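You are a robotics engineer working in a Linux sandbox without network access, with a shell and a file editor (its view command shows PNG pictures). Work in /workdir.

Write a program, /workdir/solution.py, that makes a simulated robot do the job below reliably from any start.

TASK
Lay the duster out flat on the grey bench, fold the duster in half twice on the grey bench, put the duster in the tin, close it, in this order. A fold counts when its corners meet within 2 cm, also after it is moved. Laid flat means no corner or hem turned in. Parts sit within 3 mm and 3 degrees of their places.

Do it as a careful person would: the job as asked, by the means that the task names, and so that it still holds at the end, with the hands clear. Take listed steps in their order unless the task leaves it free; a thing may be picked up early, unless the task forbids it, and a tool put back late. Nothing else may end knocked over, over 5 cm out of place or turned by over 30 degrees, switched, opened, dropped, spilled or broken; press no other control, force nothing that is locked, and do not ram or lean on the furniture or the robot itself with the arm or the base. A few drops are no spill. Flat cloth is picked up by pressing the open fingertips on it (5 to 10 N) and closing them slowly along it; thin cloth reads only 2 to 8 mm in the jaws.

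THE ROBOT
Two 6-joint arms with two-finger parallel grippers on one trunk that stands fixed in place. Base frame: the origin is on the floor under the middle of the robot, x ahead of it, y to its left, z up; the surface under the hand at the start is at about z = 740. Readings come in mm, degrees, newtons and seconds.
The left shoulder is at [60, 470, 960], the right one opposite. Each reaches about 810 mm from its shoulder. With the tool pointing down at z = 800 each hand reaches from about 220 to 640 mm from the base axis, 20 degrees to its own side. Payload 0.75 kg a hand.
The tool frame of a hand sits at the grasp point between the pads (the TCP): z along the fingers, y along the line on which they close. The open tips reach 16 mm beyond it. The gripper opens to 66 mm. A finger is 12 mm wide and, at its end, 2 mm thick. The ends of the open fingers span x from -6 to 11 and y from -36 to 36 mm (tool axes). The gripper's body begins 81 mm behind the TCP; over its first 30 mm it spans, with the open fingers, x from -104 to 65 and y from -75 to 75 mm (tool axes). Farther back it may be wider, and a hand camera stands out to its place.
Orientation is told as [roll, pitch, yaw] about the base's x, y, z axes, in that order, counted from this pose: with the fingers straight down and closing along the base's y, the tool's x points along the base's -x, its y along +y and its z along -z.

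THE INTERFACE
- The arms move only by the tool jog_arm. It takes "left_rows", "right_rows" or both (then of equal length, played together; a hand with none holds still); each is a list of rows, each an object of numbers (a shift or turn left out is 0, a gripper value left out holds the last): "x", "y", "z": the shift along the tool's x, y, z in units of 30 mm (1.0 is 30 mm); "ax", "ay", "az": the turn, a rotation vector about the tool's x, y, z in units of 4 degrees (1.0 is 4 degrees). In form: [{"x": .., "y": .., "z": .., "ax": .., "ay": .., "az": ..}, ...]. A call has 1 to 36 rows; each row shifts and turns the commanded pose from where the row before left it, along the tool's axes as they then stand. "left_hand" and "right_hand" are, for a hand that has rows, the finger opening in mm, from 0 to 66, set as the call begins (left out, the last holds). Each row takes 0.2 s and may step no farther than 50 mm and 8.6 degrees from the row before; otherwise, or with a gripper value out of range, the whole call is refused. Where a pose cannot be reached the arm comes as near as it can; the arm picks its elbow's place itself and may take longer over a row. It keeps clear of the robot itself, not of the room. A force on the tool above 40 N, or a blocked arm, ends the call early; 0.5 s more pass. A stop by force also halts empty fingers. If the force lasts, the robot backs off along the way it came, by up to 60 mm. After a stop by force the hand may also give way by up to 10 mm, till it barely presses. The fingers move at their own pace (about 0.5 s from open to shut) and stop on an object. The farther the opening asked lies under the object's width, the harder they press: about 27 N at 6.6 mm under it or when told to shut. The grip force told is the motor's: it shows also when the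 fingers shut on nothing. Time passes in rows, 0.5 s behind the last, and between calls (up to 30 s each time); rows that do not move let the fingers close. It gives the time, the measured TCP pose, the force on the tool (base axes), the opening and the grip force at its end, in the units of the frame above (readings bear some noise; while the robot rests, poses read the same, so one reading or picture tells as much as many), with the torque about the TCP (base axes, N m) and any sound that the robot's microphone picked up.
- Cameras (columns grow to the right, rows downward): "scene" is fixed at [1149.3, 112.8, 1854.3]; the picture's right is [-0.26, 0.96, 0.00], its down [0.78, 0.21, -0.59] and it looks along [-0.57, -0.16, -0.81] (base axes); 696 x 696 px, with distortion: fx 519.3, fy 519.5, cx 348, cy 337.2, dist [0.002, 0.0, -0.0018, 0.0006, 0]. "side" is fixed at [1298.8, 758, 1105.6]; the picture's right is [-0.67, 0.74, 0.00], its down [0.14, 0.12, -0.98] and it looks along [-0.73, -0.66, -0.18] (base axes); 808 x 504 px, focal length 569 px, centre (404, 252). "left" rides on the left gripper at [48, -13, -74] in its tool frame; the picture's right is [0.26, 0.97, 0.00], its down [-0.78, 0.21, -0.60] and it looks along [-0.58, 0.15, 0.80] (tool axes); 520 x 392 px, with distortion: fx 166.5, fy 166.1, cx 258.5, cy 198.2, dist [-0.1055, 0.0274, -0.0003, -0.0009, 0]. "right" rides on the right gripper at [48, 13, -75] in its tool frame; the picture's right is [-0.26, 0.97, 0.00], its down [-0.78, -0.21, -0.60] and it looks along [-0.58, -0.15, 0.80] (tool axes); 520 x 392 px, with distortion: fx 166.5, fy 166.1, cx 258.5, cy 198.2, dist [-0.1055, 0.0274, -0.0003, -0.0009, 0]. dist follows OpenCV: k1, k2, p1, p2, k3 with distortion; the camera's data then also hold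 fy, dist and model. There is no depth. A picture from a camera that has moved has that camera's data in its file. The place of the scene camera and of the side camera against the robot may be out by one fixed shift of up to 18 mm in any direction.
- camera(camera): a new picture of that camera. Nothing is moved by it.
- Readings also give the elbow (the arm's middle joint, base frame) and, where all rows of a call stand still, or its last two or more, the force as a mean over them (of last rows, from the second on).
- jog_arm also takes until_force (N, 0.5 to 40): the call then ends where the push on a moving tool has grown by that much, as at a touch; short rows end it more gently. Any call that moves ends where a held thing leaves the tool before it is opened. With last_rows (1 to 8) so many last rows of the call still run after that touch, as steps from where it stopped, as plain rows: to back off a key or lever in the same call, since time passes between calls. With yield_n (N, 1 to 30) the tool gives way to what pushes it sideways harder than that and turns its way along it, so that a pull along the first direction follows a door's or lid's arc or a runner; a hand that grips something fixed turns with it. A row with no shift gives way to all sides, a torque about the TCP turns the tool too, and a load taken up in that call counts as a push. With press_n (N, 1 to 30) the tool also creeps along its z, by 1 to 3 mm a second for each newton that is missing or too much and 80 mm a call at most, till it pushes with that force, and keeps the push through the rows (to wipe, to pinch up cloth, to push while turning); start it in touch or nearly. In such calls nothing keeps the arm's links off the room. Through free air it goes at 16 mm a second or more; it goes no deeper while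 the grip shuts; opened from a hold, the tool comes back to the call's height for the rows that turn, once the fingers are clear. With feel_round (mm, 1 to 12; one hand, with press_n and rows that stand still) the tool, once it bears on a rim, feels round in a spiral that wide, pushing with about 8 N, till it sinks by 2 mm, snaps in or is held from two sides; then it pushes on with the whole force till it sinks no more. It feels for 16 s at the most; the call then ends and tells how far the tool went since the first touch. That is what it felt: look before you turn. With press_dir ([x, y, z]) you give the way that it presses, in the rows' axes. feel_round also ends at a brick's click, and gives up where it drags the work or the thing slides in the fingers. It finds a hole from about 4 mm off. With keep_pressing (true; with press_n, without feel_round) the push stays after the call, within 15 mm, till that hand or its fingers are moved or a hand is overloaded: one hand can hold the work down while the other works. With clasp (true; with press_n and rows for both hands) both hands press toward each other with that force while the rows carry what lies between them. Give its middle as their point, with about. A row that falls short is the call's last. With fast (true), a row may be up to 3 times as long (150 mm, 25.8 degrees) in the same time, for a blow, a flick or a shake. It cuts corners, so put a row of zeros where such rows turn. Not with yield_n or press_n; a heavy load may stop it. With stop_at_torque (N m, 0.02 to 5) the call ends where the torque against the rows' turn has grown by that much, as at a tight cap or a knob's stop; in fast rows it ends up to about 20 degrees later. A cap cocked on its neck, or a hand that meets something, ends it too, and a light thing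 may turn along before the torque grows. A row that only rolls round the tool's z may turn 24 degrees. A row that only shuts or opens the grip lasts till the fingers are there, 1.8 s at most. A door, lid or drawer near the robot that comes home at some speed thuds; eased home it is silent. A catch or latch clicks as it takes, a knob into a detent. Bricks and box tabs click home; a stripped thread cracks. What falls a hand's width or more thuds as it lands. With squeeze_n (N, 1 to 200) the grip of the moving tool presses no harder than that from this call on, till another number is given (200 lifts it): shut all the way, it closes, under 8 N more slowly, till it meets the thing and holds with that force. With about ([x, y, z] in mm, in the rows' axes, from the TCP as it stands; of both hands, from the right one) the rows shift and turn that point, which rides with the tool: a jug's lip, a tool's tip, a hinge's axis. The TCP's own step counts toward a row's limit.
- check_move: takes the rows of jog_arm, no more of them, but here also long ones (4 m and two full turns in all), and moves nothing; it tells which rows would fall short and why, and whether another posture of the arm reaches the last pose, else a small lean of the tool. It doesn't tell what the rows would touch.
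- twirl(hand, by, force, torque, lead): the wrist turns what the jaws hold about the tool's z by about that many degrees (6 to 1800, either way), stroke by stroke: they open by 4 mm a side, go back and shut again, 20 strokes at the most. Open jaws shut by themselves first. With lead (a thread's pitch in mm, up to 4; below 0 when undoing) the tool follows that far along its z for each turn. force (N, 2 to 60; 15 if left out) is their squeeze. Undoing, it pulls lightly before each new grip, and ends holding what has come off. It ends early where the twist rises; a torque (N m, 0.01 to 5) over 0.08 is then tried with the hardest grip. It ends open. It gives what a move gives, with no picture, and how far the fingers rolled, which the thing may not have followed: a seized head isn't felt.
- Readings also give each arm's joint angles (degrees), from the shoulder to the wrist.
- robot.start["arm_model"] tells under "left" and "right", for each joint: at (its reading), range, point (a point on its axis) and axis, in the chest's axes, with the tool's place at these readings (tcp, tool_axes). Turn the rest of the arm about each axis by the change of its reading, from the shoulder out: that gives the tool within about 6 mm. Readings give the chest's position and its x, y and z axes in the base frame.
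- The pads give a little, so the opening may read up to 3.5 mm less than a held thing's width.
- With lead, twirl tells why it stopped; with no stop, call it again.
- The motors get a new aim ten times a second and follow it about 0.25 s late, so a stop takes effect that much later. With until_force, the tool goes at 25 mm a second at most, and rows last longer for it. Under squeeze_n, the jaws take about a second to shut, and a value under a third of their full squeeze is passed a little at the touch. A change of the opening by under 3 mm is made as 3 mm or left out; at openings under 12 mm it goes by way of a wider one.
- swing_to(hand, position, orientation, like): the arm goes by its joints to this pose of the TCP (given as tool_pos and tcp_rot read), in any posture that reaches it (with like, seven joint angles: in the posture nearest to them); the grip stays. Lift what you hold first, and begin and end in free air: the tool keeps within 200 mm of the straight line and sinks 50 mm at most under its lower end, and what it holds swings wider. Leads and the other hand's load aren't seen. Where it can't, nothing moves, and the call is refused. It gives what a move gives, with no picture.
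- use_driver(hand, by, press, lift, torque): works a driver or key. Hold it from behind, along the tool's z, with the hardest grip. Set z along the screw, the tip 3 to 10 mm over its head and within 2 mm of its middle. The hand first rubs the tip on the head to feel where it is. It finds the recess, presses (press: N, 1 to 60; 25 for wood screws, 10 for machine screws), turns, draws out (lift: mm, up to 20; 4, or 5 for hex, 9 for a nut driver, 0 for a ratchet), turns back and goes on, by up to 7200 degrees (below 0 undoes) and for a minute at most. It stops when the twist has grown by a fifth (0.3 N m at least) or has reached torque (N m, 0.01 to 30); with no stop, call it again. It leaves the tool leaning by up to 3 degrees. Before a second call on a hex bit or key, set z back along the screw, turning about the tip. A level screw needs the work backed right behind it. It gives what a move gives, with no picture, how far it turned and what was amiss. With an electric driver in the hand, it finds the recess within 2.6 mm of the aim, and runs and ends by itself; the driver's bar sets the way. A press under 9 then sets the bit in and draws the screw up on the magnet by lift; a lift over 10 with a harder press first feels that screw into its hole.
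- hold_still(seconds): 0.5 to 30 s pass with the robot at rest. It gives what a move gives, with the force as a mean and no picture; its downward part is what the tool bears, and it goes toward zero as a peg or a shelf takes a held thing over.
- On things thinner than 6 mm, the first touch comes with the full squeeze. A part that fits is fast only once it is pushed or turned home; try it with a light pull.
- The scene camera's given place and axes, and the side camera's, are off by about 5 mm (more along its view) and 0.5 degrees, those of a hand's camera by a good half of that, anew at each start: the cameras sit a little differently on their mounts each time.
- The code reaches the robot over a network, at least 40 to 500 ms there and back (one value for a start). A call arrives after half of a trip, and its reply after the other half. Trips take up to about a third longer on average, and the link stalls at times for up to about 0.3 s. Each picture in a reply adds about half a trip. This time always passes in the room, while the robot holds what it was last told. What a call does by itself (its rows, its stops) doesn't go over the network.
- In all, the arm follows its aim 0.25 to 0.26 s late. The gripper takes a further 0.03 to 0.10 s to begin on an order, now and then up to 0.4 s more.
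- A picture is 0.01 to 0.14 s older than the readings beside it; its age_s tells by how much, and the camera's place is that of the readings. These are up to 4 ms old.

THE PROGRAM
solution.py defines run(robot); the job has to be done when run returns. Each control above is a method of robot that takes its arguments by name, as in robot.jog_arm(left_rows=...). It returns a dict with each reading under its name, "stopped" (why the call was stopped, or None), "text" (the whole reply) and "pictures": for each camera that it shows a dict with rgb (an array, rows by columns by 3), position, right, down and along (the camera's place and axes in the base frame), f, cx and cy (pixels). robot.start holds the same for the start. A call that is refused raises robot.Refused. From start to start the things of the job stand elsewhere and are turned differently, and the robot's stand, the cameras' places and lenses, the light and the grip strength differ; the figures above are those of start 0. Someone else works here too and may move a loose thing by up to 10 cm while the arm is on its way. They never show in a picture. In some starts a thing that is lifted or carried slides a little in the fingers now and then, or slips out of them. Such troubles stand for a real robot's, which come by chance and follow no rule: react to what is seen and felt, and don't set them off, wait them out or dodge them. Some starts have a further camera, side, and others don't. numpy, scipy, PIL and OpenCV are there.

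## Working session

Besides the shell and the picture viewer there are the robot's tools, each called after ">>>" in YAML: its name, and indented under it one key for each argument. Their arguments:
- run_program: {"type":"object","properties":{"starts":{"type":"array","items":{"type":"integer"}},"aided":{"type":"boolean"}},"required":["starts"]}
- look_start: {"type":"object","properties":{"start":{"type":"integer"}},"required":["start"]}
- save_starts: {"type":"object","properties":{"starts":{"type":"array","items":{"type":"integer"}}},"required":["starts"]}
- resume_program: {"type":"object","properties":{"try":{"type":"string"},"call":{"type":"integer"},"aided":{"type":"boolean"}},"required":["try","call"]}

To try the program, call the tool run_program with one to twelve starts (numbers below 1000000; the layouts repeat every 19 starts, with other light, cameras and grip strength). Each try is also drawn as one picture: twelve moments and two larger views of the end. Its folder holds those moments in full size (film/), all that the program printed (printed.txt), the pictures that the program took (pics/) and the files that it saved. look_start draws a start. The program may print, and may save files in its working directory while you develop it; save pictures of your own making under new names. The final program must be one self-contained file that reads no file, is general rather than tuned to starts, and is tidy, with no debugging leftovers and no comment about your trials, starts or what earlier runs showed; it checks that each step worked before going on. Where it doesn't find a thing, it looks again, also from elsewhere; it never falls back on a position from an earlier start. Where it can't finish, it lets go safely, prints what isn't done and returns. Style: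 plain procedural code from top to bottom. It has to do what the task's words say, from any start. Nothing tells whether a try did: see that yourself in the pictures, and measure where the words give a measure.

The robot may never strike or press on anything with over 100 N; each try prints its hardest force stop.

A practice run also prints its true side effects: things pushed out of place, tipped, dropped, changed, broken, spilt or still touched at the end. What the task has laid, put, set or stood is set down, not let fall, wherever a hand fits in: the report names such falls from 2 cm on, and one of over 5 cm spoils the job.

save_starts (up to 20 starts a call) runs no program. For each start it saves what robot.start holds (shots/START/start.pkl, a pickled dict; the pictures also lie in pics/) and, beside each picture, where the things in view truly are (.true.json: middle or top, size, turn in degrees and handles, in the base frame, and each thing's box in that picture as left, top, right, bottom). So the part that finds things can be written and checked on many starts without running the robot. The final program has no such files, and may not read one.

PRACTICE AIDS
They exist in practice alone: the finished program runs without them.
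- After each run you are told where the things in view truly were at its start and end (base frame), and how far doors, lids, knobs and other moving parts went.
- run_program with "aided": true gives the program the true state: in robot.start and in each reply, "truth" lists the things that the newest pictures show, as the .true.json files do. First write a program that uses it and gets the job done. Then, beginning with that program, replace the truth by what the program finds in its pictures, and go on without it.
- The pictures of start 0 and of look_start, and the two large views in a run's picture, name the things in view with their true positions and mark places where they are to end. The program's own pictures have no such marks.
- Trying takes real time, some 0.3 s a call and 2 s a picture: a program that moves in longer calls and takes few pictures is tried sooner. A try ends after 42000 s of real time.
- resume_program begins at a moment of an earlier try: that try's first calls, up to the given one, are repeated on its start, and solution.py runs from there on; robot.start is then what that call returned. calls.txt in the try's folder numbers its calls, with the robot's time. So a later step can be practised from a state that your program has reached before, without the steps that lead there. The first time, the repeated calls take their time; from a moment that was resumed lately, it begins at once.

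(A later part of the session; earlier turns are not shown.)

View /workdir/pics/m.png

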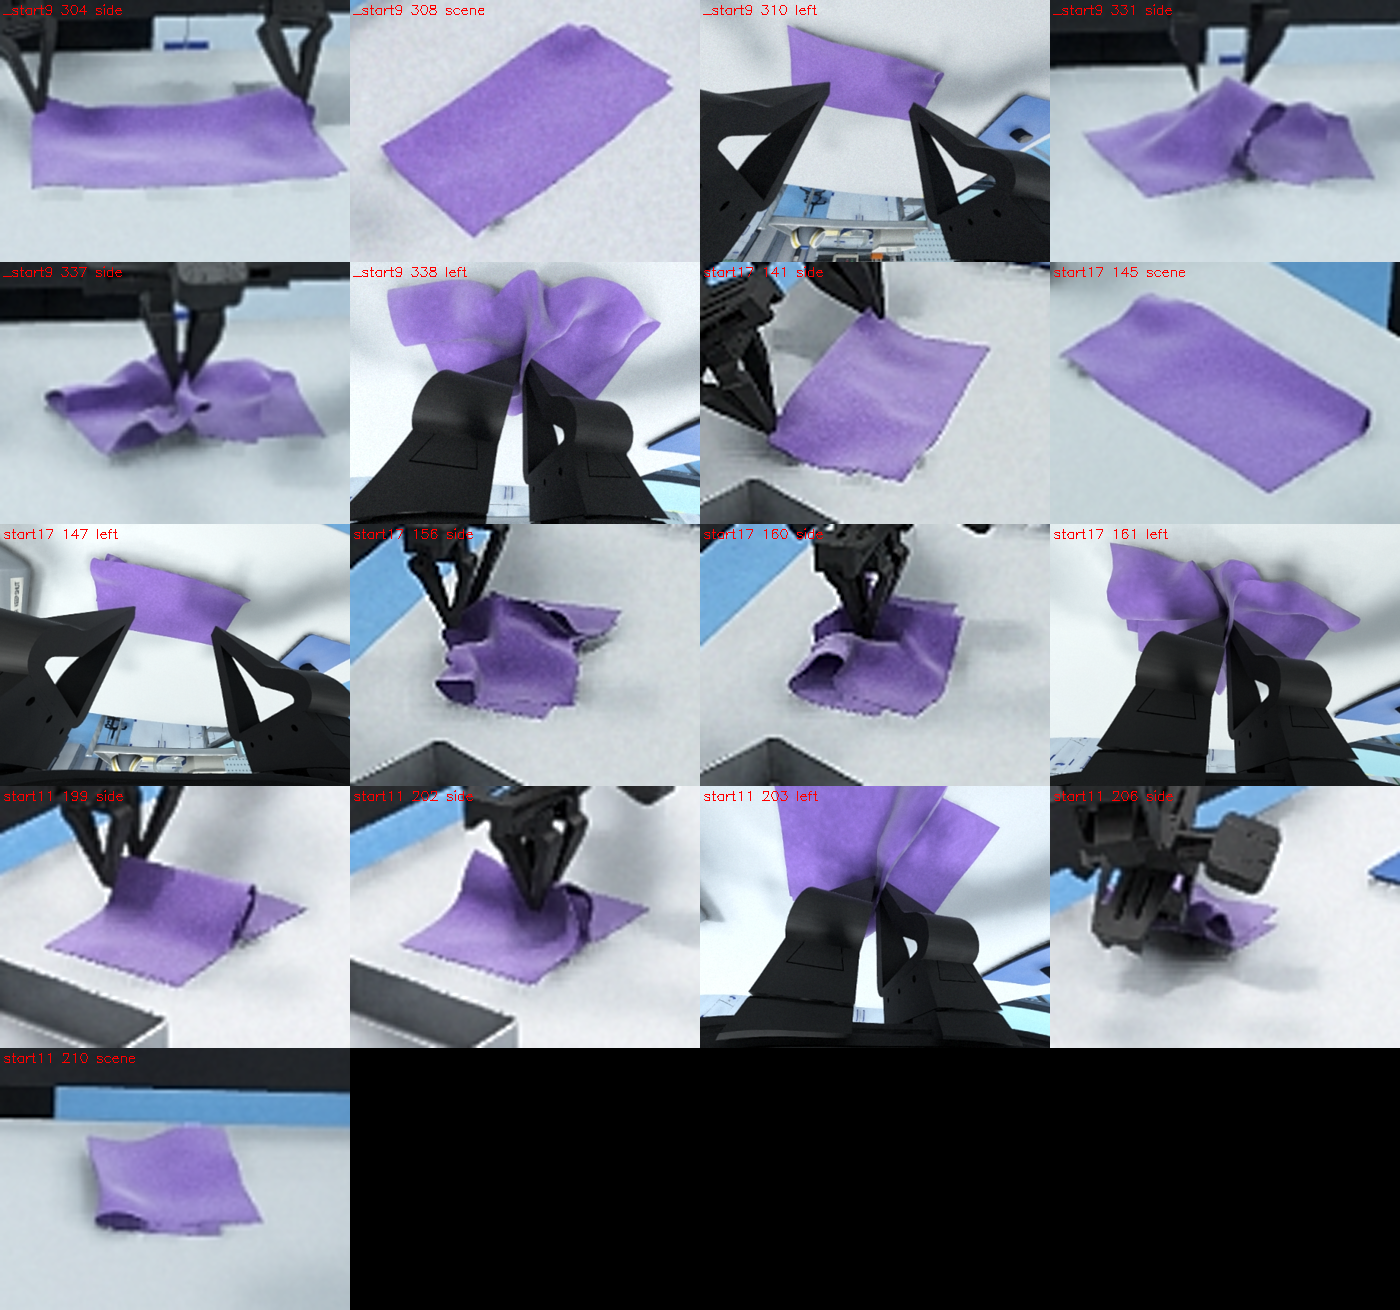

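```bash
cd /workdir; wc -l src/*.py; cat src/a_geometry.py src/c_motion.py
```

```text
  269 src/a_geometry.py
  209 src/b_things.py
  191 src/c_motion.py
  169 src/d_cloth.py
  173 src/e_grips.py
  266 src/f_flatten.py
  259 src/g_fold.py
  145 src/h_lid.py
   41 src/i_main.py
 1722 total
"""Lays the duster flat, folds it twice, puts it in the tin and closes the tin.

Lengths are in mm and angles in degrees, in the robot's base frame. A pose is a pair
(place of the fingertips' middle, tool axes as columns).
"""
import itertools
import math
from types import SimpleNamespace

import cv2
import numpy as np
from scipy.ndimage import gaussian_filter1d
from scipy.spatial.transform import Rotation
from scipy.special import expit

HANDS = ("left", "right")
SIDE = {"left": 1.0, "right": -1.0}
JOINTS = [0, 1, 3, 4, 5, 6]
UP = np.array([0.0, 0.0, 1.0])
DOWN_POSE = np.diag([-1.0, 1.0, -1.0])
TIP = np.array([3.0, 0.0, 16.0])            # the middle between the fingertips, in tool axes
OPEN = 66.0
PATIENCE = 3000.0                           # seconds after which no new attempt is begun

BENCH_Z = 740.0
BENCH_HALF = (342.0, 592.0)
LID_HALF, LID_TOP, LID_PLATE = 87.0, 9.0, 4.0
TIN_HALF, TIN_INSIDE, TIN_HEIGHT, TIN_FLOOR = 85.0, 82.0, 43.5, 4.0
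DUSTER = 245.0

FINGER_EDGES = (((6.5, 33.0, 16.0), (0.5, 33.0, 16.0), (0, -1, 0)),        # tool axes: from, to, outward
                ((-1.7, 33.0, 13.0), (-5.9, 33.0, -9.0), (-1, -0.5, 0)),
                ((8.9, 37.0, 13.0), (13.1, 44.0, -6.0), (1, 0, 0.3)))

S = SimpleNamespace()           # all that the program knows about the robot and the room


class Trouble(Exception):
    """The job cannot be carried on."""


class OutOfReach(Trouble):
    """A move was not begun because the arm does not reach one of its poses."""


# ---------------------------------------------------------------- geometry

def unit(v):
    v = np.asarray(v, float)
    return v / (np.linalg.norm(v, axis=-1, keepdims=True) + 1e-12)


def norm(v):
    return float(np.linalg.norm(v))


def wrap(angle, period=360.0):
    return (angle + period / 2) % period - period / 2


def heading(v):
    return math.degrees(math.atan2(v[1], v[0]))


def toward(angle):
    return np.array([math.cos(math.radians(angle)), math.sin(math.radians(angle))])


def across(v):
    """The vector turned a quarter turn to the left, seen from above."""
    return np.array([-v[1], v[0]])


def above(xy, height):
    return np.array([xy[0], xy[1], BENCH_Z + height])


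def turn(vector):
    return cv2.Rodrigues(np.radians(np.asarray(vector, float)))[0]


def turn_between(a, b):
    """The rotation vector that takes axes a to axes b."""
    return Rotation.from_matrix(b @ a.T).as_rotvec(degrees=True)


def grip_axes(yaw, lean=0.0, roll=0.0):
    """Tool axes with the camera looking toward yaw and the tips leaning that way by lean."""
    return turn([0, 0, yaw]) @ turn([0, -lean, 0]) @ turn([roll, 0, 0]) @ DOWN_POSE


def shifted(pose, by):
    return pose[0] + np.asarray(by, float), pose[1]


def turned(pose, by):
    return pose[0], turn(by) @ pose[1]


def tilted(pose, way, angle):
    """The pose with the hand's body swung about the fingertips toward the heading way."""
    return turned(pose, np.r_[across(toward(way)), 0.0] * angle)


def between(a, b, share):
    return a[0] + share * (b[0] - a[0]), turn(share * turn_between(a[1], b[1])) @ a[1]


def carried(pose, start, end):
    """The hand's pose when the thing that it holds has gone from one (x, y, yaw) to another."""
    spin = turn([0.0, 0.0, end[2] - start[2]])
    return spin @ (pose[0] - np.r_[start[:2], 0.0]) + np.r_[end[:2], 0.0], spin @ pose[1]


# ---------------------------------------------------------------- the arms' kinematics

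def load_arm(hand, start):
    model, chest = start["arm_model"][hand], np.array(start["chest position"], float)
    u, _, vt = np.linalg.svd(np.array(model["tool_axes"], float).T)
    arm = SimpleNamespace(
        at=np.array(model["at"], float)[JOINTS], limits=np.array(model["range"], float)[JOINTS],
        points=np.array(model["point"], float)[JOINTS] + chest,
        axes=unit(np.array(model["axis"], float)[JOINTS]),
        tcp=np.array(model["tcp"], float) + chest, tool=u @ vt,
        offset=np.zeros(6), mount_error=np.zeros(6))
    picture = start["pictures"][hand]
    arm.mount = (arm.tool.T @ (picture["position"] - arm.tcp), arm.tool.T @ camera_axes(picture).T)
    return arm


def forward(arm, q):
    """TCP, tool axes and their change with each joint (mm and degrees a degree)."""
    rot, shift, axes, points = np.eye(3), np.zeros(3), [], []
    for axis, point, angle in zip(arm.axes, arm.points, q - arm.at):
        axes.append(rot @ axis)
        points.append(rot @ point + shift)
        step = turn(axis * angle)
        shift, rot = shift + rot @ (point - step @ point), rot @ step
    tcp = rot @ arm.tcp + shift
    rates = np.vstack([np.radians(np.cross(axes, tcp - np.array(points))).T, np.array(axes).T])
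    return tcp, rot @ arm.tool, rates


def inverse(arm, tcp, axes):
    """Joint angles, elbow up, for a TCP pose; None where the arm does not reach it."""
    shoulder, elbow, wrist = arm.points[1], arm.points[2], arm.points[4]
    upper, fore = norm(elbow - shoulder), norm(wrist - elbow)

    def outline(reach):
        span = norm(reach)
        rise = math.asin(reach[2] / span) + math.acos((upper**2 + span**2 - fore**2) / (2 * upper * span))
        bend = math.acos((upper**2 + fore**2 - span**2) / (2 * upper * fore))
        return np.array([heading(reach) * arm.axes[0][2], -math.degrees(rise), -math.degrees(bend)])

    reach = tcp - axes @ arm.tool.T @ (arm.tcp - wrist) - shoulder
    if not 100 < norm(reach) < upper + fore - 1:
        return None
    q = arm.at.copy()
    q[:3] += outline(reach) - outline(wrist - shoulder)
    q[3:] = 0.0, 90.0, 0.0
    _, now, rates = forward(arm, q)
    along, sideways, pointing = rates[3:, 3], rates[3:, 4], axes[:, 2]
    q[4] = math.degrees(math.acos(np.clip(pointing @ along * np.sign(along @ reach), -1, 1)))
    flat = unit(pointing - along * (pointing @ along))
    q[3] = math.degrees(math.atan2(np.cross(now[:, 2], flat) @ along, now[:, 2] @ flat))
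    _, now, rates = forward(arm, q)
    q[5] = turn_between(now, axes) @ rates[3:, 5]
    for _ in range(2):
        place, now, rates = forward(arm, q)
        q += np.linalg.lstsq(rates, np.r_[tcp - place, turn_between(now, axes)], rcond=1e-4)[0]
    return q


def joints_for(hand, pose, margin=3.0):
    """The joint readings at which the fingertips truly are at the pose, or None."""
    arm = S.arm[hand]
    q = inverse(arm, pose[0] - pose[1] @ TIP, pose[1])
    if q is None:
        return None
    q = q - arm.offset
    inside = (q > arm.limits[:, 0] + margin) & (q < arm.limits[:, 1] - margin)
    return q if inside.all() and q[4] > 12 and abs(q[3]) < 125 else None


def pose_at(hand, q):
    """Where the fingertips truly are at these joint readings."""
    tcp, axes, _ = forward(S.arm[hand], q + S.arm[hand].offset)
    return tcp + axes @ TIP, axes


# ---------------------------------------------------------------- cameras

def camera_axes(picture):
    u, _, vt = np.linalg.svd(np.array([picture["right"], picture["down"], picture["along"]], float))
    return u @ vt


def make_view(name, picture):
    """A picture with its colours scaled so that the bench is white, and its camera."""
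    rgb = picture["rgb"].astype(np.float32)
    soft = cv2.GaussianBlur(rgb, (0, 0), 2).reshape(-1, 3)[::5]
    low, high = soft.min(1), soft.max(1)
    grey = (low > 80) & (high < 1.35 * low) & (soft[:, 1] > 0.94 * soft[:, 0])
    white = np.median(soft[grey], 0) if grey.sum() > 200 else np.full(3, 180.0)
    view = SimpleNamespace(
        name=name, image=rgb / white.astype(np.float32), q=None,
        told=(np.array(picture["position"], float), camera_axes(picture).T),
        focal=np.array([picture["f"], picture.get("fy", picture["f"])], float),
        middle=np.array([picture["cx"], picture["cy"]], float),
        dist=np.array(picture.get("dist", np.zeros(5)), float))
    if name in HANDS:
        place, axes = S.arm[name].mount
        tool = view.told[1] @ axes.T
        view.q = inverse(S.arm[name], view.told[0] - tool @ place, tool)
    place_camera(view)
    return view


def place_camera(view, play=0.0):
    """Sets the view's true place and axes from the calibration."""
    if view.name in HANDS:
        arm = S.arm[view.name]
        tcp, tool, rates = forward(arm, view.q + arm.offset + play)
        view.place = tcp + tool @ (arm.mount[0] + arm.mount_error[:3])
        view.axes = tool @ turn(arm.mount_error[3:]) @ arm.mount[1]
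        view.tcp, view.tool = tcp, tool
        view.rates = np.vstack([rates[:3] + np.radians(np.cross(rates[3:].T, view.place - tcp)).T, rates[3:]])
    else:
        view.place = view.told[0] + S.scene_error[:3]
        view.axes = turn(S.scene_error[3:]) @ view.told[1]


def project(view, points):
    local = (np.asarray(points, float) - view.place) @ view.axes
    depth = np.maximum(local[..., 2], 1e-3)
    x, y = np.clip(local[..., 0] / depth, -4, 4), np.clip(local[..., 1] / depth, -4, 4)
    k1, k2, p1, p2, k3 = view.dist
    r2 = x * x + y * y
    gain = 1 + r2 * (k1 + r2 * (k2 + r2 * k3))
    bent = [x * gain + 2 * p1 * x * y + p2 * (r2 + 2 * x * x), y * gain + 2 * p2 * x * y + p1 * (r2 + 2 * y * y)]
    return np.stack(bent, -1) * view.focal + view.middle


def sample(image, pixels):
    pixels = pixels.astype(np.float32)
    return cv2.remap(image, pixels[..., 0], pixels[..., 1], cv2.INTER_LINEAR)


def plan_view(view, low, high, height, step):
    """The picture as seen from above on a level plane: rows run along x, columns along y."""
    x, y = np.meshgrid(np.arange(low[0], high[0], step), np.arange(low[1], high[1], step), indexing="ij")
    return sample(view.image, project(view, np.stack([x, y, np.full(x.shape, BENCH_Z + height)], -1)))


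def is_grey(c, least=0.55):
    return (c.min(-1) > least) & (c.max(-1) < 1.25 * c.min(-1))


def is_blue(c):
    return (c[..., 2] > 1.5 * c[..., 0]) & (c[..., 1] > 1.12 * c[..., 0]) & (c[..., 2] > 0.3)


def is_dark(c):
    return c.max(-1) < 0.36


def is_purple(c):
    return (c[..., 0] > 1.08 * c[..., 1] + 0.01) & (c[..., 2] > 1.3 * c[..., 1] + 0.03)



# ---------------------------------------------------------------- moving the arms

SAG = np.array([0.0, 0.27, 0.2, 0.6, 0.0, -0.35])       # a joint's reading less its command, without friction
STICK = np.array([0.25, 0.5, 0.42, 0.17, 0.17, 0.25])   # how far a joint trails its command


def take(reply):
    """Stores the readings of a reply."""
    S.reply = reply
    for hand in HANDS:
        arm = S.arm[hand]
        axes = Rotation.from_euler("xyz", reply[hand + "_tcp_rot"], degrees=True).as_matrix() @ DOWN_POSE
        q = inverse(arm, np.array(reply[hand + "_tool_pos"], float), axes)
        arm.q = np.array(reply[hand + "_joint angles"], float)[JOINTS] if q is None else q
        arm.gap = reply[hand + "_finger_gap"]
        arm.force = np.array(reply.get(hand + "_mean force") or reply[hand + "_wrist_force"], float)
        arm.moment = np.array(reply[hand + "_moment"], float)
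    return reply


def pose_of(hand):
    return pose_at(hand, S.arm[hand].q)


def rows_between(a, b, step, spin):
    return max(1, math.ceil(norm(b[0] - a[0]) / step), math.ceil(norm(turn_between(a[1], b[1])) / spin))


def row_from(a, b):
    shift, spin = a[1].T @ (b[0] - a[0]) / 30, a[1].T @ turn_between(a[1], b[1]) / 4
    return dict(zip(("x", "y", "z", "ax", "ay", "az"), map(float, np.r_[shift, spin])))


def joint_leg(hand, q, goal, count):
    """Joint readings along the straight line to a pose or, where that leaves the reach, by the joints."""
    end, start = joints_for(hand, goal, 0.0), pose_at(hand, q)
    if end is None:
        raise OutOfReach(f"the {hand} hand cannot reach {np.round(goal[0])}")
    leg = [joints_for(hand, between(start, goal, i / count), 0.0) for i in range(1, count)] + [end]
    if any(point is None for point in leg):
        return [q + (end - q) * (i + 1) / count for i in range(count)]
    return leg


def plan_rows(tracks, pace):
    """Rows that take the arms along their joint readings, each joint led by as much as it trails."""
    rows = {hand: [] for hand in tracks}
    for points in zip(*tracks.values()):
        steps = {}
        for hand, q in zip(tracks, points):
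            arm = S.arm[hand]
            last = forward(arm, arm.planned - SAG + STICK * arm.lead)
            arm.planned, arm.lead = q, np.clip(arm.lead + (q - arm.planned) / 0.08, -1, 1)
            steps[hand] = last, forward(arm, q - SAG + STICK * arm.lead)
        count = max(rows_between(*step, pace * 48.0, pace * 8.3) for step in steps.values())
        for hand, step in steps.items():
            rows[hand] += [row_from(between(*step, i / count), between(*step, (i + 1) / count)) for i in range(count)]
    return rows


def aim_of(hand):
    return pose_at(hand, S.arm[hand].planned)


def move(paths, step=30.0, grips=None, touching=False, **options):
    """Moves hands together through their lists of poses, step mm to a row. Gives why it was stopped, or None.
    Unless a hand is touching something, its next move starts from where it has got to."""
    paths = {hand: [aim_of(hand)] + (path if isinstance(path, list) else [path]) for hand, path in paths.items()}
    tracks, pace = {hand: [S.arm[hand].planned] for hand in paths}, 3.0 if options.get("fast") else 1.0
    for k in range(1, max(map(len, paths.values()))):
        legs = {hand: (path[min(k, len(path)) - 1], path[min(k, len(path) - 1)]) for hand, path in paths.items()}
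        count = max(rows_between(*leg, step, pace * 6.5) for leg in legs.values())
        for hand, leg in legs.items():
            tracks[hand] += joint_leg(hand, tracks[hand][-1], leg[1], count)
    rows = plan_rows({hand: track[1:] for hand, track in tracks.items()}, pace)
    options.update({hand + "_hand": float(gap) for hand, gap in (grips or {}).items()})
    stopped = None
    for first in range(0, max(map(len, rows.values())), 36):
        if not stopped:
            part = {hand + "_rows": rows[hand][first:first + 36] for hand in rows}
            stopped = take(S.robot.jog_arm(**part, **options))["stopped"]
    for hand in paths:
        if stopped or not touching:
            S.arm[hand].planned = S.arm[hand].q
    return stopped


def still(hands, count=1, grips=None, **options):
    """Rows that do not move: for the fingers, for pressing and for a steady force reading."""
    options.update({hand + "_hand": float(gap) for hand, gap in (grips or {}).items()})
    return take(S.robot.jog_arm(**{hand + "_rows": [{}] * count for hand in hands}, **options))


def settle(goals, within=1.5, tries=3):
    """Corrects what the soft joints leave over."""
    for _ in range(tries):
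        off = {hand: goal for hand, goal in goals.items() if norm(pose_of(hand)[0] - goal[0]) > within}
        if not off:
            break
        move(off)


def look(camera):
    return make_view(camera, S.robot.camera(camera=camera)["pictures"][camera])


def within_reach(hand, pose):
    """The pose or, if the arm does not reach it, the nearest one on the way to the parking place."""
    for share in np.arange(0.0, 1.0, 0.04):
        if joints_for(hand, between(pose, parked(hand), share), 2.0) is not None:
            return between(pose, parked(hand), share)
    return parked(hand)


def raised(hand, by):
    return within_reach(hand, shifted(aim_of(hand), by * UP))


def begin(robot):
    S.robot, S.scene_error, S.chance = robot, np.zeros(6), np.random.default_rng(0)
    S.arm = {hand: load_arm(hand, robot.start) for hand in HANDS}
    take(robot.start)
    for arm in S.arm.values():
        arm.planned, arm.lead = arm.q, np.zeros(6)


def parked(hand):
    return above((300.0, 330.0 * SIDE[hand]), 260.0), grip_axes(-30.0 * SIDE[hand])


def park(hands=HANDS):
    """Takes the hands up and out of the scene camera's view of the work."""
    away = [hand for hand in hands if norm(aim_of(hand)[0] - parked(hand)[0]) > 25]
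    if away:
        move({hand: [raised(hand, max(0.0, BENCH_Z + 100 - aim_of(hand)[0][2])), parked(hand)] for hand in away}, 40.0)


def survey():
    """Pictures in which to seek a thing: from the scene camera, then with the hands parked, then from the hands."""
    yield look("scene")
    park()
    yield look("scene")
    for y, yaw in ((330.0, 0.0), (170.0, 0.0), (400.0, 60.0)):
        move({hand: (above((350.0, SIDE[hand] * y), 260.0), grip_axes(SIDE[hand] * yaw)) for hand in HANDS}, 40.0)
        yield from map(look, HANDS)
    park()


def notice(name, view, lift=0.0):
    """Seeks the lid or the tin in a picture and takes note of its place. Tells whether it was found."""
    found = find_lid(view, LID_TOP + lift) if name == "lid" else find_tin(view)
    if found is not None:
        S.things[name] = fit_thing(name, found, view, lift)[0]
    return found is not None


def locate(name, lift=0.0):
    if not any(notice(name, view, lift) for view in survey()):
        raise Trouble(f"the {name} is not to be seen")


def see_closely(camera, name, lift=0.0):
    """Refines the thing's place with a new picture. Tells whether it is where it was thought to be."""
    thing, agree, _ = fit_thing(name, S.things[name], look(camera), lift)
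    note("closely", camera, name, thing - S.things[name], agree, quiet=agree >= 11)
    if agree >= 11 and norm((thing - S.things[name])[:2]) < 18:
        S.things[name] = thing
        return True
    return False


def calibrate():
    """Looks at the lid, the tin and the bench from several postures and fits the arms and cameras to them.
    Tells whether the pictures agree with the result."""
    views = [look("scene")] + [make_view(hand, S.robot.start["pictures"][hand]) for hand in HANDS]
    S.things = {"bench": find_bench(views[0])}
    locate("lid")
    locate("tin")
    for dx, dy, height, yaw, lean in ((0, 0, 195, 0, 0), (0, -60, 145, 85, 0), (20, -40, 145, 0, 25), (0, 40, 125, -90, 0),
                                      (-20, 60, 145, -130, 0), (-60, -120, 145, -30, 10)):
        goals = {}
        for hand, name in zip(HANDS, ("lid", "tin")):
            x, y = np.clip(S.things[name][0], 280.0, 470.0) + dx, max(SIDE[hand] * S.things[name][1], 260.0) + dy
            goals[hand] = within_reach(hand, (above((x, SIDE[hand] * y), height), grip_axes(SIDE[hand] * yaw, lean)))
        move({hand: [goal, goal] for hand, goal in goals.items()}, 38.0, {hand: OPEN for hand in HANDS})
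        views += [look(hand) for hand in HANDS]
    agree = adjust(views)
    note("calibrated", *[f"{share:.2f}/{count}" for share, count in agree.values()])
    return all(share > 0.6 for share, _ in agree.values())
```

```bash
cd /workdir; cat src/e_grips.py src/g_fold.py
```

```text
# ---------------------------------------------------------------- room for the hands, and pinching cloth

HAND_BALLS = np.array([(0, 0, -50, 36), (0, 45, -112, 36), (0, -45, -112, 36), (-76, 0, -125, 36), (-36, 0, -115, 32),
                       (40, 0, -95, 26), (0, 0, -165, 45), (0, 0, -215, 45)], float)   # tool axes from the tips, radius
DECK_X, DECK_Z = 186.0, 836.0           # the front and the top of the robot's own deck
SPAN = 56.0                             # the opening at which cloth is pinched
HOLDS = 1.2                             # the least opening that tells of cloth in the jaws


def balls(pose):
    return pose[0] + HAND_BALLS[:, :3] @ pose[1].T


def hand_gap(a, b):
    """The room between two hands at these poses."""
    radii = HAND_BALLS[:, 3]
    return float((np.linalg.norm(balls(a)[:, None] - balls(b)[None], axis=2) - radii[:, None] - radii[None]).min())


def outside_square(thing, half, points):
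    """How far points lie outside a square, seen from above."""
    offsets = np.asarray(points, float)[..., :2] - thing[:2]
    over = np.abs(np.stack([offsets @ toward(thing[2]), offsets @ toward(thing[2] + 90)], -1)) - half
    return np.linalg.norm(np.maximum(over, 0), axis=-1)


def has_room(hand, pose, things=("lid", "tin")):
    """Whether the arm reaches the pose with the hand clear of the deck, the bench and the things."""
    centres, radii = balls(pose), HAND_BALLS[:, 3]
    room = [np.hypot(np.maximum(centres[:, 0] - DECK_X, 0), np.maximum(centres[:, 2] - DECK_Z, 0)) - radii,
            (centres[:, 2] - BENCH_Z - 10 - radii)[1:]]
    tips = pose[0] + np.outer([-33.0, 0.0, 33.0], pose[1][:, 1])
    centres, radii = np.vstack([centres, tips]), np.r_[radii, 6.0, 6.0, 6.0]
    for name, half, top in (("tin", TIN_HALF, TIN_HEIGHT), ("lid", LID_HALF, LID_TOP), ("lid", 15.0, 35.0)):
        if name in things:
            over = np.maximum(centres[:, 2] - BENCH_Z - top, 0)
            room.append(np.hypot(outside_square(S.things[name], half, centres), over) - radii - 6)
    return min(map(min, room)) > 0 and joints_for(hand, pose, 6.0) is not None


def yaw_for(hand, yaw):
    """The same yaw, counted so that the wrist can turn between any two of them."""
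    return wrap(yaw + 45 * SIDE[hand]) - 45 * SIDE[hand]


def pinch_choices(hand, xy, closing):
    """The ways in which a hand can pinch at xy, its fingers closing along that heading: (cost, yaw, lean)."""
    choices = []
    for yaw in (yaw_for(hand, closing + 90), yaw_for(hand, closing - 90)):
        for lean in (0.0, 12.0, -12.0, 24.0, -24.0, 34.0):
            pose = above(xy, 0.0), grip_axes(yaw, lean)
            if has_room(hand, pose) and has_room(hand, shifted(pose, 110 * UP)):
                choices.append((abs(lean) / 40 + abs(yaw + 45 * SIDE[hand]) / 200, yaw, lean))
    return choices


def pressing(hands, force):
    """The options that make hands press straight down."""
    way = unit(np.mean([aim_of(hand)[1].T @ -UP for hand in hands], 0))
    return dict(press_n=force, press_dir=[float(v) for v in way])


def touch_down(poses, force, grips=None, within=8.0, ways_up=None):
    """Sets the fingertips down at these poses and presses; once more where the soft joints let them land beside."""
    aims, up = dict(poses), ways_up or {hand: UP for hand in poses}
    for _ in range(3):
        low = {hand: shifted(aim, 9 * up[hand]) for hand, aim in aims.items()}
        move({hand: [shifted(aim, 35 * up[hand]), low[hand]] for hand, aim in aims.items()}, 20.0, grips)
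        settle(low, 2.0, 2)
        move({hand: shifted(aim, 2 * up[hand]) for hand, aim in aims.items()}, 3.0, touching=True)
        still(aims, 6, **pressing(aims, force))
        misses = {hand: (pose_of(hand)[0] - poses[hand][0]) * [1, 1, 0] for hand in aims}
        note("landed", *misses.values(), quiet=True)
        aims = {hand: shifted(aims[hand], -0.8 * miss) for hand, miss in misses.items() if norm(miss) > within}
        if not aims or any(joints_for(hand, aim, 0.5) is None for hand, aim in aims.items()):
            break


def level(hands, force):
    """Rolls the pressing hands till both fingertips bear alike, as the torque tells."""
    for _ in range(4):
        axes = {hand: unit(np.cross(aim_of(hand)[1][:, 1], UP)) for hand in hands}
        uneven = {hand: S.arm[hand].moment @ axes[hand] for hand in hands}
        note("level", *[f"{m:.2f}" for m in uneven.values()], quiet=True)
        goals = {hand: [turned(aim_of(hand), axes[hand] * np.clip(2.4 * moment, -0.9, 0.9))] * 2
                 for hand, moment in uneven.items() if abs(moment) > 0.13}
        if not goals:
            break
        move(goals, touching=True, **pressing(goals, force))


def holds(hand):
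    return HOLDS < S.arm[hand].gap < 15


def pinch(poses, force=8.0, tries=2, within=8.0):
    """Presses the open fingertips on the cloth and closes them along it. Tells whether all hands hold some."""
    empty = dict(poses)
    for _ in range(tries):
        touch_down(empty, force, {hand: SPAN for hand in empty}, within)
        level(empty, force)
        still(empty, 2, {hand: 7.0 for hand in empty}, **pressing(empty, force))
        move({hand: [shifted(aim_of(hand), 0.3 * UP), shifted(aim_of(hand), 0.6 * UP), shifted(pose, 16 * UP)]
              for hand, pose in empty.items()}, 6.0, {hand: 0.0 for hand in empty})
        note("pinch", [S.arm[hand].gap for hand in empty], quiet=all(map(holds, empty)))
        empty = {hand: pose for hand, pose in poses.items() if not holds(hand)}
        if not empty:
            return True
    return False


def let_go(hands):
    """Opens the fingers and draws them up off the cloth."""
    still(hands, 2, {hand: OPEN for hand in hands})
    move({hand: [raised(hand, 45.0), raised(hand, 100.0)] for hand in hands}, 20.0)


def set_down(hands):
    """Lowers what the hands hold to the bench, lets go and draws them up."""
    holding = [hand for hand in hands if holds(hand) and aim_of(hand)[0][2] > BENCH_Z + 20]
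    if holding:
        move({hand: within_reach(hand, (above(aim_of(hand)[0], 12.0), aim_of(hand)[1])) for hand in holding}, 16.0)
    let_go(hands)


def see_corner(view, corner):
    """The corner as a hand's own camera shows it, or None where it is not there."""
    outline, light = footprint(view, corner.place - 130, corner.place + 130)
    if outline is None:
        return None
    near = [other for other in find_corners(outline, light, view.place)
            if norm(other.place - corner.place) < 25 and light[other.index] > 0.45]
    if near:
        return min(near, key=lambda other: norm(other.place - corner.place) - 3 * other.merit).place
    nearest = outline[np.linalg.norm(outline - corner.place, axis=1).argmin()]
    return nearest if norm(nearest - corner.place) < 60 else None


def hanging_path(hand, places, yaw, middle):
    """Poses near that yaw, all turned alike, for carrying cloth through the places with the hand on its own side of y = middle."""
    inward = math.copysign(1.0, -SIDE[hand] * toward(yaw)[1])
    ways = [(lean + 1.5 * abs(swing) + 2 * abs(roll), swing, lean, roll) for lean in (0.0, 10.0, 20.0, 30.0, 40.0)
            for swing in (0.0, 18.0, -18.0, 36.0, -36.0) for roll in (0.0, 15.0)]
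    for _, swing, lean, roll in sorted(ways):
        poses = [(place, turn([0, -roll, 0]) @ grip_axes(yaw + swing, inward * lean)) for place in places]
        aside = SIDE[hand] * (balls(poses[0])[:, 1] - middle) - HAND_BALLS[:, 3]
        if aside.min() > 3 and all(has_room(hand, pose, ()) for pose in poses):
            return poses
    return None


def hanging_paths(points, y, apart, yaws):
    """For both hands, so far apart along y, the poses at the points (x, height); or None."""
    paths = {hand: hanging_path(hand, [above((x, y + SIDE[hand] * apart / 2), height) for x, height in points], yaws[hand], y)
             for hand in HANDS}
    return None if None in paths.values() else paths


def stretch(most):
    """Draws the hands apart till the cloth between them is just taut. Gives how far apart they are."""
    pulls = []
    while all(map(holds, HANDS)) and aim_of("left")[0][1] - aim_of("right")[0][1] < most:
        goals = {hand: shifted(aim_of(hand), [0.0, SIDE[hand] * 4.0, 0.0]) for hand in HANDS}
        if move(goals, 2.0, touching=True):
            break
        pulls.append((S.arm["right"].force[1] - S.arm["left"].force[1]) / 2)
        if pulls[-1] > (min(pulls[:-1]) + 2.5 if pulls[:-1] else 8.5):
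            break
    apart = pose_of("left")[0][1] - pose_of("right")[0][1] - 6.0
    note("taut", apart)
    return apart


# ---------------------------------------------------------------- folding

HALF = DUSTER / 2
LAY = ((-135, 135, 0.4), (-130, 125, 0.5), (-110, 100, 0.6), (-70, 78, 0.8), (-20, 32, 1.0), (0, 11, 1.0))
LEAVE = ((-14, 23, 1.0), (30, 27, 1.0), (32, 90, 0.7))          # advance, height and share of the hand's tilt
FOLD_TILT, PACKET_TILT, SCOOP_TILT = 30.0, 40.0, 58.0


def lay_poses(pose, way, tilt, steps):
    """The poses with which a hand lays a hanging fold down toward the heading way; pose is upright, where it ends."""
    return [tilted((above(pose[0][:2] + advance * toward(way), height), pose[1]), way, share * tilt)
            for advance, height, share in steps]


def lay_down(paths):
    """Carries the folded edge through the paths' poses and leaves it by the last three. Tells whether it was held all the way."""
    move({hand: path[:-3] for hand, path in paths.items()}, 14.0)
    held = all(map(holds, paths))
    glance("side", quiet=True)
    move({hand: path[-3] for hand, path in paths.items()}, 7.0, {hand: 44.0 for hand in paths})
    move({hand: path[-2:] for hand, path in paths.items()}, 12.0)
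    return held


def first_fold_path(pose, start, end):
    """From a pinch on the duster's middle line: up, round to where the lay begins, down and away."""
    turning = [shifted(carried(pose, start, start + share * (end - [-135.0, 0.0, 0.0] - start)), height * UP)
               for share, height in ((0.0, 55.0), (0.2, 115.0), (0.6, 135.0))]
    turning[2] = tilted(turning[2], end[2], 0.3 * FOLD_TILT)
    return turning + lay_poses(carried(pose, start, end), end[2], FOLD_TILT, LAY + LEAVE)


def first_fold_holds(box):
    """Poses for both hands at the ends of the duster's middle line, with where the line is and where it is to go."""
    start = np.r_[box[:2], box[2] + 180.0]
    for y in (40.0, 10.0, -20.0):
        end, choices = np.array([352.0, free_middle(y), 180.0]), {}
        for hand in HANDS:
            place = box[:2] + SIDE[hand] * (HALF - 11) * toward(box[2] + 90)
            poses = [(cost, (above(place, 0.0), grip_axes(yaw, lean))) for cost, yaw, lean in pinch_choices(hand, place, box[2])]
            choices[hand] = [(cost, pose) for cost, pose in poses
                             if all(has_room(hand, step) for step in first_fold_path(pose, start, end))]
        pairs = [(a + b, left, right) for a, left in choices["left"] for b, right in choices["right"] if hand_gap(left, right) > 16]
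        if pairs:
            return dict(zip(HANDS, min(pairs, key=lambda pair: pair[0])[1:])), start, end
    return None


def see_strip():
    """The rectangle of the duster folded once, or None where it does not lie so."""
    strip, stray = box_round(see_duster()[0])
    return strip if is_sized(strip, HALF + 5, DUSTER - 8, 16.0) and stray < 28.0 else None


def fold_once(box):
    """Lifts the flat duster by its middle line, so that it hangs double, and lays it down. Gives the strip or None."""
    poses, start, end = first_fold_holds(box)
    move({hand: shifted(poses[hand], 110 * UP) for hand in HANDS}, 40.0, {hand: OPEN for hand in HANDS})
    for hand in HANDS:
        found = see_box(look(hand), box)
        if found is None:
            return None
        poses[hand] = carried(poses[hand], box, found)
    mark("fold1")
    if not pinch(poses, 9.0, 1, within=4.0):
        let_go(HANDS)
        return None
    mark("pinched")
    glance("side")
    held = lay_down({hand: [within_reach(hand, pose) for pose in first_fold_path(poses[hand], start, end)] for hand in HANDS})
    return see_strip() if held else None


def under_edge(xy, height, into, tilt, yaw):
    """The pose of the open hand, tilted to point toward the heading into, whose lower fingertip is at xy."""
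    axes = tilted((None, grip_axes(yaw)), into + 180.0, tilt)[1]
    return above(xy, height) + (OPEN / 2 + 1) * axes[:, 1] * np.sign(axes[2, 1]), axes


def packet_place():
    """Where the left hand can lay the second fold so that the right can take it up: (x, y, heading from fold to hems)."""
    nearest = max(300.0, bench_limits()[0][0] + 72)
    for dx, y, into in itertools.product((0.0, -20.0, 20.0), (135.0, 150.0, 115.0, 175.0), (100.0, 90.0, 110.0, 80.0)):
        place = np.array([nearest + dx, y])
        laying = lay_poses((above(place, 0.0), grip_axes(into - 90)), into + 180, PACKET_TILT, LAY + LEAVE)
        taking = [under_edge(place + depth * toward(into), 0.0, into, SCOOP_TILT, into - 90) for depth in (-65.0, 20.0)]
        if all(has_room("left", pose) for pose in laying) and all(has_room("right", pose) for pose in taking):
            return np.r_[place, into]
    raise Trouble("there is no room for the second fold")


def halves_match(view):
    """Whether the strip's two ends lie like mirror images on either side of the jaws."""
    middle, along = (view.tcp + view.tool @ TIP)[:2], unit(-view.tool[:2, 0])
    outline, light = footprint(view, middle - 160, middle + 160, 3.0)
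    if outline is None:
        return False
    local = (outline[light > 0.45] - middle) @ np.array([along, across(along)]).T
    ends = [local[(abs(local[:, 0] + 18) < 28) & (side * local[:, 1] > 45)] for side in (1, -1)]
    if min(map(len, ends)) < 25:
        return False
    uneven = np.polyval(sum(np.polyfit(*end.T, 1) for end in ends), [-50.0, 50.0])
    note("uneven", uneven)
    return abs(uneven).max() < 16


def grip_ridge(strip, insets):
    """Pinches the strip on its crease, which moves both layers, and lifts and draws it till a ridge stands right across
    its middle. The jaws then slide along the ridge, so that it cannot topple, and shut on it. Tells whether they hold it evenly."""
    hand, inward = "left", toward(strip[2])
    move({hand: (above(strip[:2] - 30 * inward, 120.0), grip_axes(strip[2]))}, 40.0, {hand: OPEN})
    strip = see_box(look(hand), strip)
    if strip is None or not is_sized(strip, HALF - 2, DUSTER - 2, 8.5):
        return False
    mark("ridge")
    for inset in insets:
        pose = above(strip[:2] - (strip[3] / 2 - inset) * inward, 0.0), grip_axes(strip[2])
        if pinch({hand: pose}, 9.0, 1, within=2.5):
            break
    else:
        return False
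    path = [shifted(pose, np.r_[advance * inward, height]) for advance, height in ((-12, 42), (-30, 52), (-40, 26), (22, 18))]
    move({hand: path[:-1]}, 10.0)
    still([hand], 2, {hand: 36.0})
    glance("side")
    move({hand: path[-1]}, 12.0)
    settle({hand: path[-1]})
    still([hand], 3, {hand: 0.0})
    note("gripped", S.arm[hand].gap, *tell_corners("side"))
    return holds(hand) and halves_match(look(hand))


def straighten_strip():
    """Draws the two ends of the crease apart. Gives the strip or None."""
    tips = tips_of(see_duster()[0])
    ends = tips[np.argsort(tips[:, 0])[:2]] + [7.0, 0.0]
    middle = np.array([max(ends[:, 0].mean(), 325.0), ends[:, 1].mean()])
    pull_apart(ends, middle + np.outer([1.0, -1.0], (HALF + 3) * unit(ends[0] - ends[1])), 20.0)
    return see_strip()


def is_packet(outline, longest, fullness):
    """Whether the outline is that of the duster folded twice: a square of about half its side, filled to that share."""
    sides = cv2.minAreaRect(outline.astype(np.float32))[1]
    note("packet", np.array(sides), f"{area_of(outline) / np.prod(sides):.2f}")
    return 105 < min(sides) and max(sides) < longest and area_of(outline) > fullness * np.prod(sides)


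def see_packet(into):
    """The rectangle of the duster folded twice, or None where it does not lie so."""
    outline = see_duster()[0]
    return box_round(outline, into)[0] if is_packet(outline, 144.0, 0.85) else None


def fold_again(strip):
    """Takes the strip by a ridge across its middle and lays it down doubled. Gives the packet or None."""
    hand, end = "left", packet_place()
    for inset in (1.0, -2.0, 1.0):
        if grip_ridge(strip, inset + 3.0 * np.arange(3)):
            mark("fold2")
            path = lay_poses((above(end, 0.0), grip_axes(end[2] - 90)), end[2] + 180, PACKET_TILT, LAY + LEAVE)
            return see_packet(end[2]) if lay_down({hand: [raised(hand, 120.0)] + path}) else None
        let_go([hand])
        strip = straighten_strip()
        if strip is None:
            break
    return None


# ---------------------------------------------------------------- into the tin

OVER_RIM = ((-50, 160, 0.3), (-140, 155, 0.5), (-140, 128, 0.7), (-90, 112, 0.8), (-45, 75, 1.0), (-15, 45, 1.0),
            (0, 28, 1.0), (0, 30, 1.0), (22, 48, 1.0), (25, 110, 0.8))
TIN_TILT = 35.0


def pin_pose(packet):
    """A pose in which the left hand's fingertips hold the packet down and leave room for the right hand."""
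    into = packet[2]
    scoop = under_edge(packet[:2] - (packet[3] / 2 - 30) * toward(into), 0.0, into, SCOOP_TILT, into - 90)
    for tilt, way, yaw in itertools.product((18.0, 10.0, 0.0), (0.0, -40.0, -70.0), (-90.0, -120.0, -60.0)):
        pose = tilted((above(packet[:2] + 30 * toward(into), 0.0), grip_axes(into + yaw)), into + way, tilt)
        if hand_gap(pose, scoop) > 0 and all(has_room("left", shifted(pose, rise * UP)) for rise in (-10.0, 70.0)):
            return pose
    raise OutOfReach("the left hand cannot pin the packet")


def take_packet(packet):
    """The left hand pins the packet while the right slides a finger under its folded edge and shuts.
    Tells whether the right hand holds it."""
    into, inward, pin = packet[2], toward(packet[2]), pin_pose(packet)
    edge = packet[:2] - packet[3] / 2 * inward
    move({"left": shifted(pin, 70 * UP), "right": within_reach("right", under_edge(edge - 40 * inward, 70.0, into, 45.0, into - 90))},
         40.0, {"left": 0.0, "right": OPEN})
    packet = see_box(look("right"), packet)
    if packet is None:
        return False
    edge = packet[:2] - packet[3] / 2 * toward(packet[2])
    touch_down({"left": pin}, 4.0)
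    still(["left"], 2, keep_pressing=True, **pressing(["left"], 4.0))
    touch_down({"right": under_edge(edge - 15 * inward, 0.0, packet[2], SCOOP_TILT, packet[2] - 90)}, 2.0)
    move({"right": shifted(aim_of("right"), np.r_[45 * inward, 0.0])}, 5.0, touching=True, **pressing(["right"], 2.0))
    still(["right"], 3, {"right": 0.0})
    note("taken", S.arm["right"].gap, *tell_corners("side"))
    move({"left": [raised("left", 70.0), parked("left")]}, 30.0, {"left": 0.0})
    if not holds("right"):
        still(["right"], 3, {"right": OPEN})
        move({"right": shifted(aim_of("right"), np.r_[-45 * inward, 25.0])}, 10.0)
        return False
    lifted = tilted((above(edge - 30 * inward, 140.0), grip_axes(into - 90)), into + 180, 35.0)
    move({"right": within_reach("right", lifted)}, 14.0)
    return holds("right")


def tin_path():
    """The right hand's poses for trailing the packet over the tin's rim and leaving it inside."""
    tin = S.things["tin"]
    for into in sorted(tin[2] + 90.0 * np.arange(4), key=lambda into: abs(wrap(into - 105.0))):
        path = lay_poses((above(tin[:2] - 22 * toward(into), 0.0), grip_axes(into - 90)), into + 180, TIN_TILT, OVER_RIM)
        if all(has_room("right", pose, ()) for pose in path):
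            return path
    raise Trouble("the right hand cannot reach into the tin")


def lies_in_tin():
    """Looks into the tin from above. Tells whether the packet, which the walls mirror dimly, lies on its floor, still square."""
    tin, yaw = S.things["tin"], heading(-aim_of("right")[1][:, 0])
    move({"right": within_reach("right", (above(tin[:2] + 22 * toward(yaw), 160.0), grip_axes(yaw)))}, 30.0, {"right": OPEN})
    view = look("right")
    S.things["tin"] = tin = fit_thing("tin", tin, view)[0]
    outline = footprint(view, tin[:2] - 200, tin[:2] + 200, TIN_FLOOR + 4, dimmest=0.62)[0]
    if outline is None:
        return False
    witness(outline)
    return is_packet(outline, 137.0, 0.89) and outside_square(tin, TIN_INSIDE + 5, outline).max() == 0


def put_in_tin(packet):
    """Carries the folded duster into the tin. Tells whether it lies there as it should."""
    locate("tin")
    for _ in range(3):
        if take_packet(packet):
            break
        packet = see_packet(packet[2])
        if packet is None:
            return False
    else:
        return False
    mark("carry")
    for _ in range(4):
        move({"right": tin_path()[0]}, 18.0)
        if see_closely("right", "tin"):
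            break
        move({"right": parked("right")}, 18.0)
        locate("tin")
    mark("over")
    return holds("right") and lay_down({"right": tin_path()[1:]}) and lies_in_tin()
```

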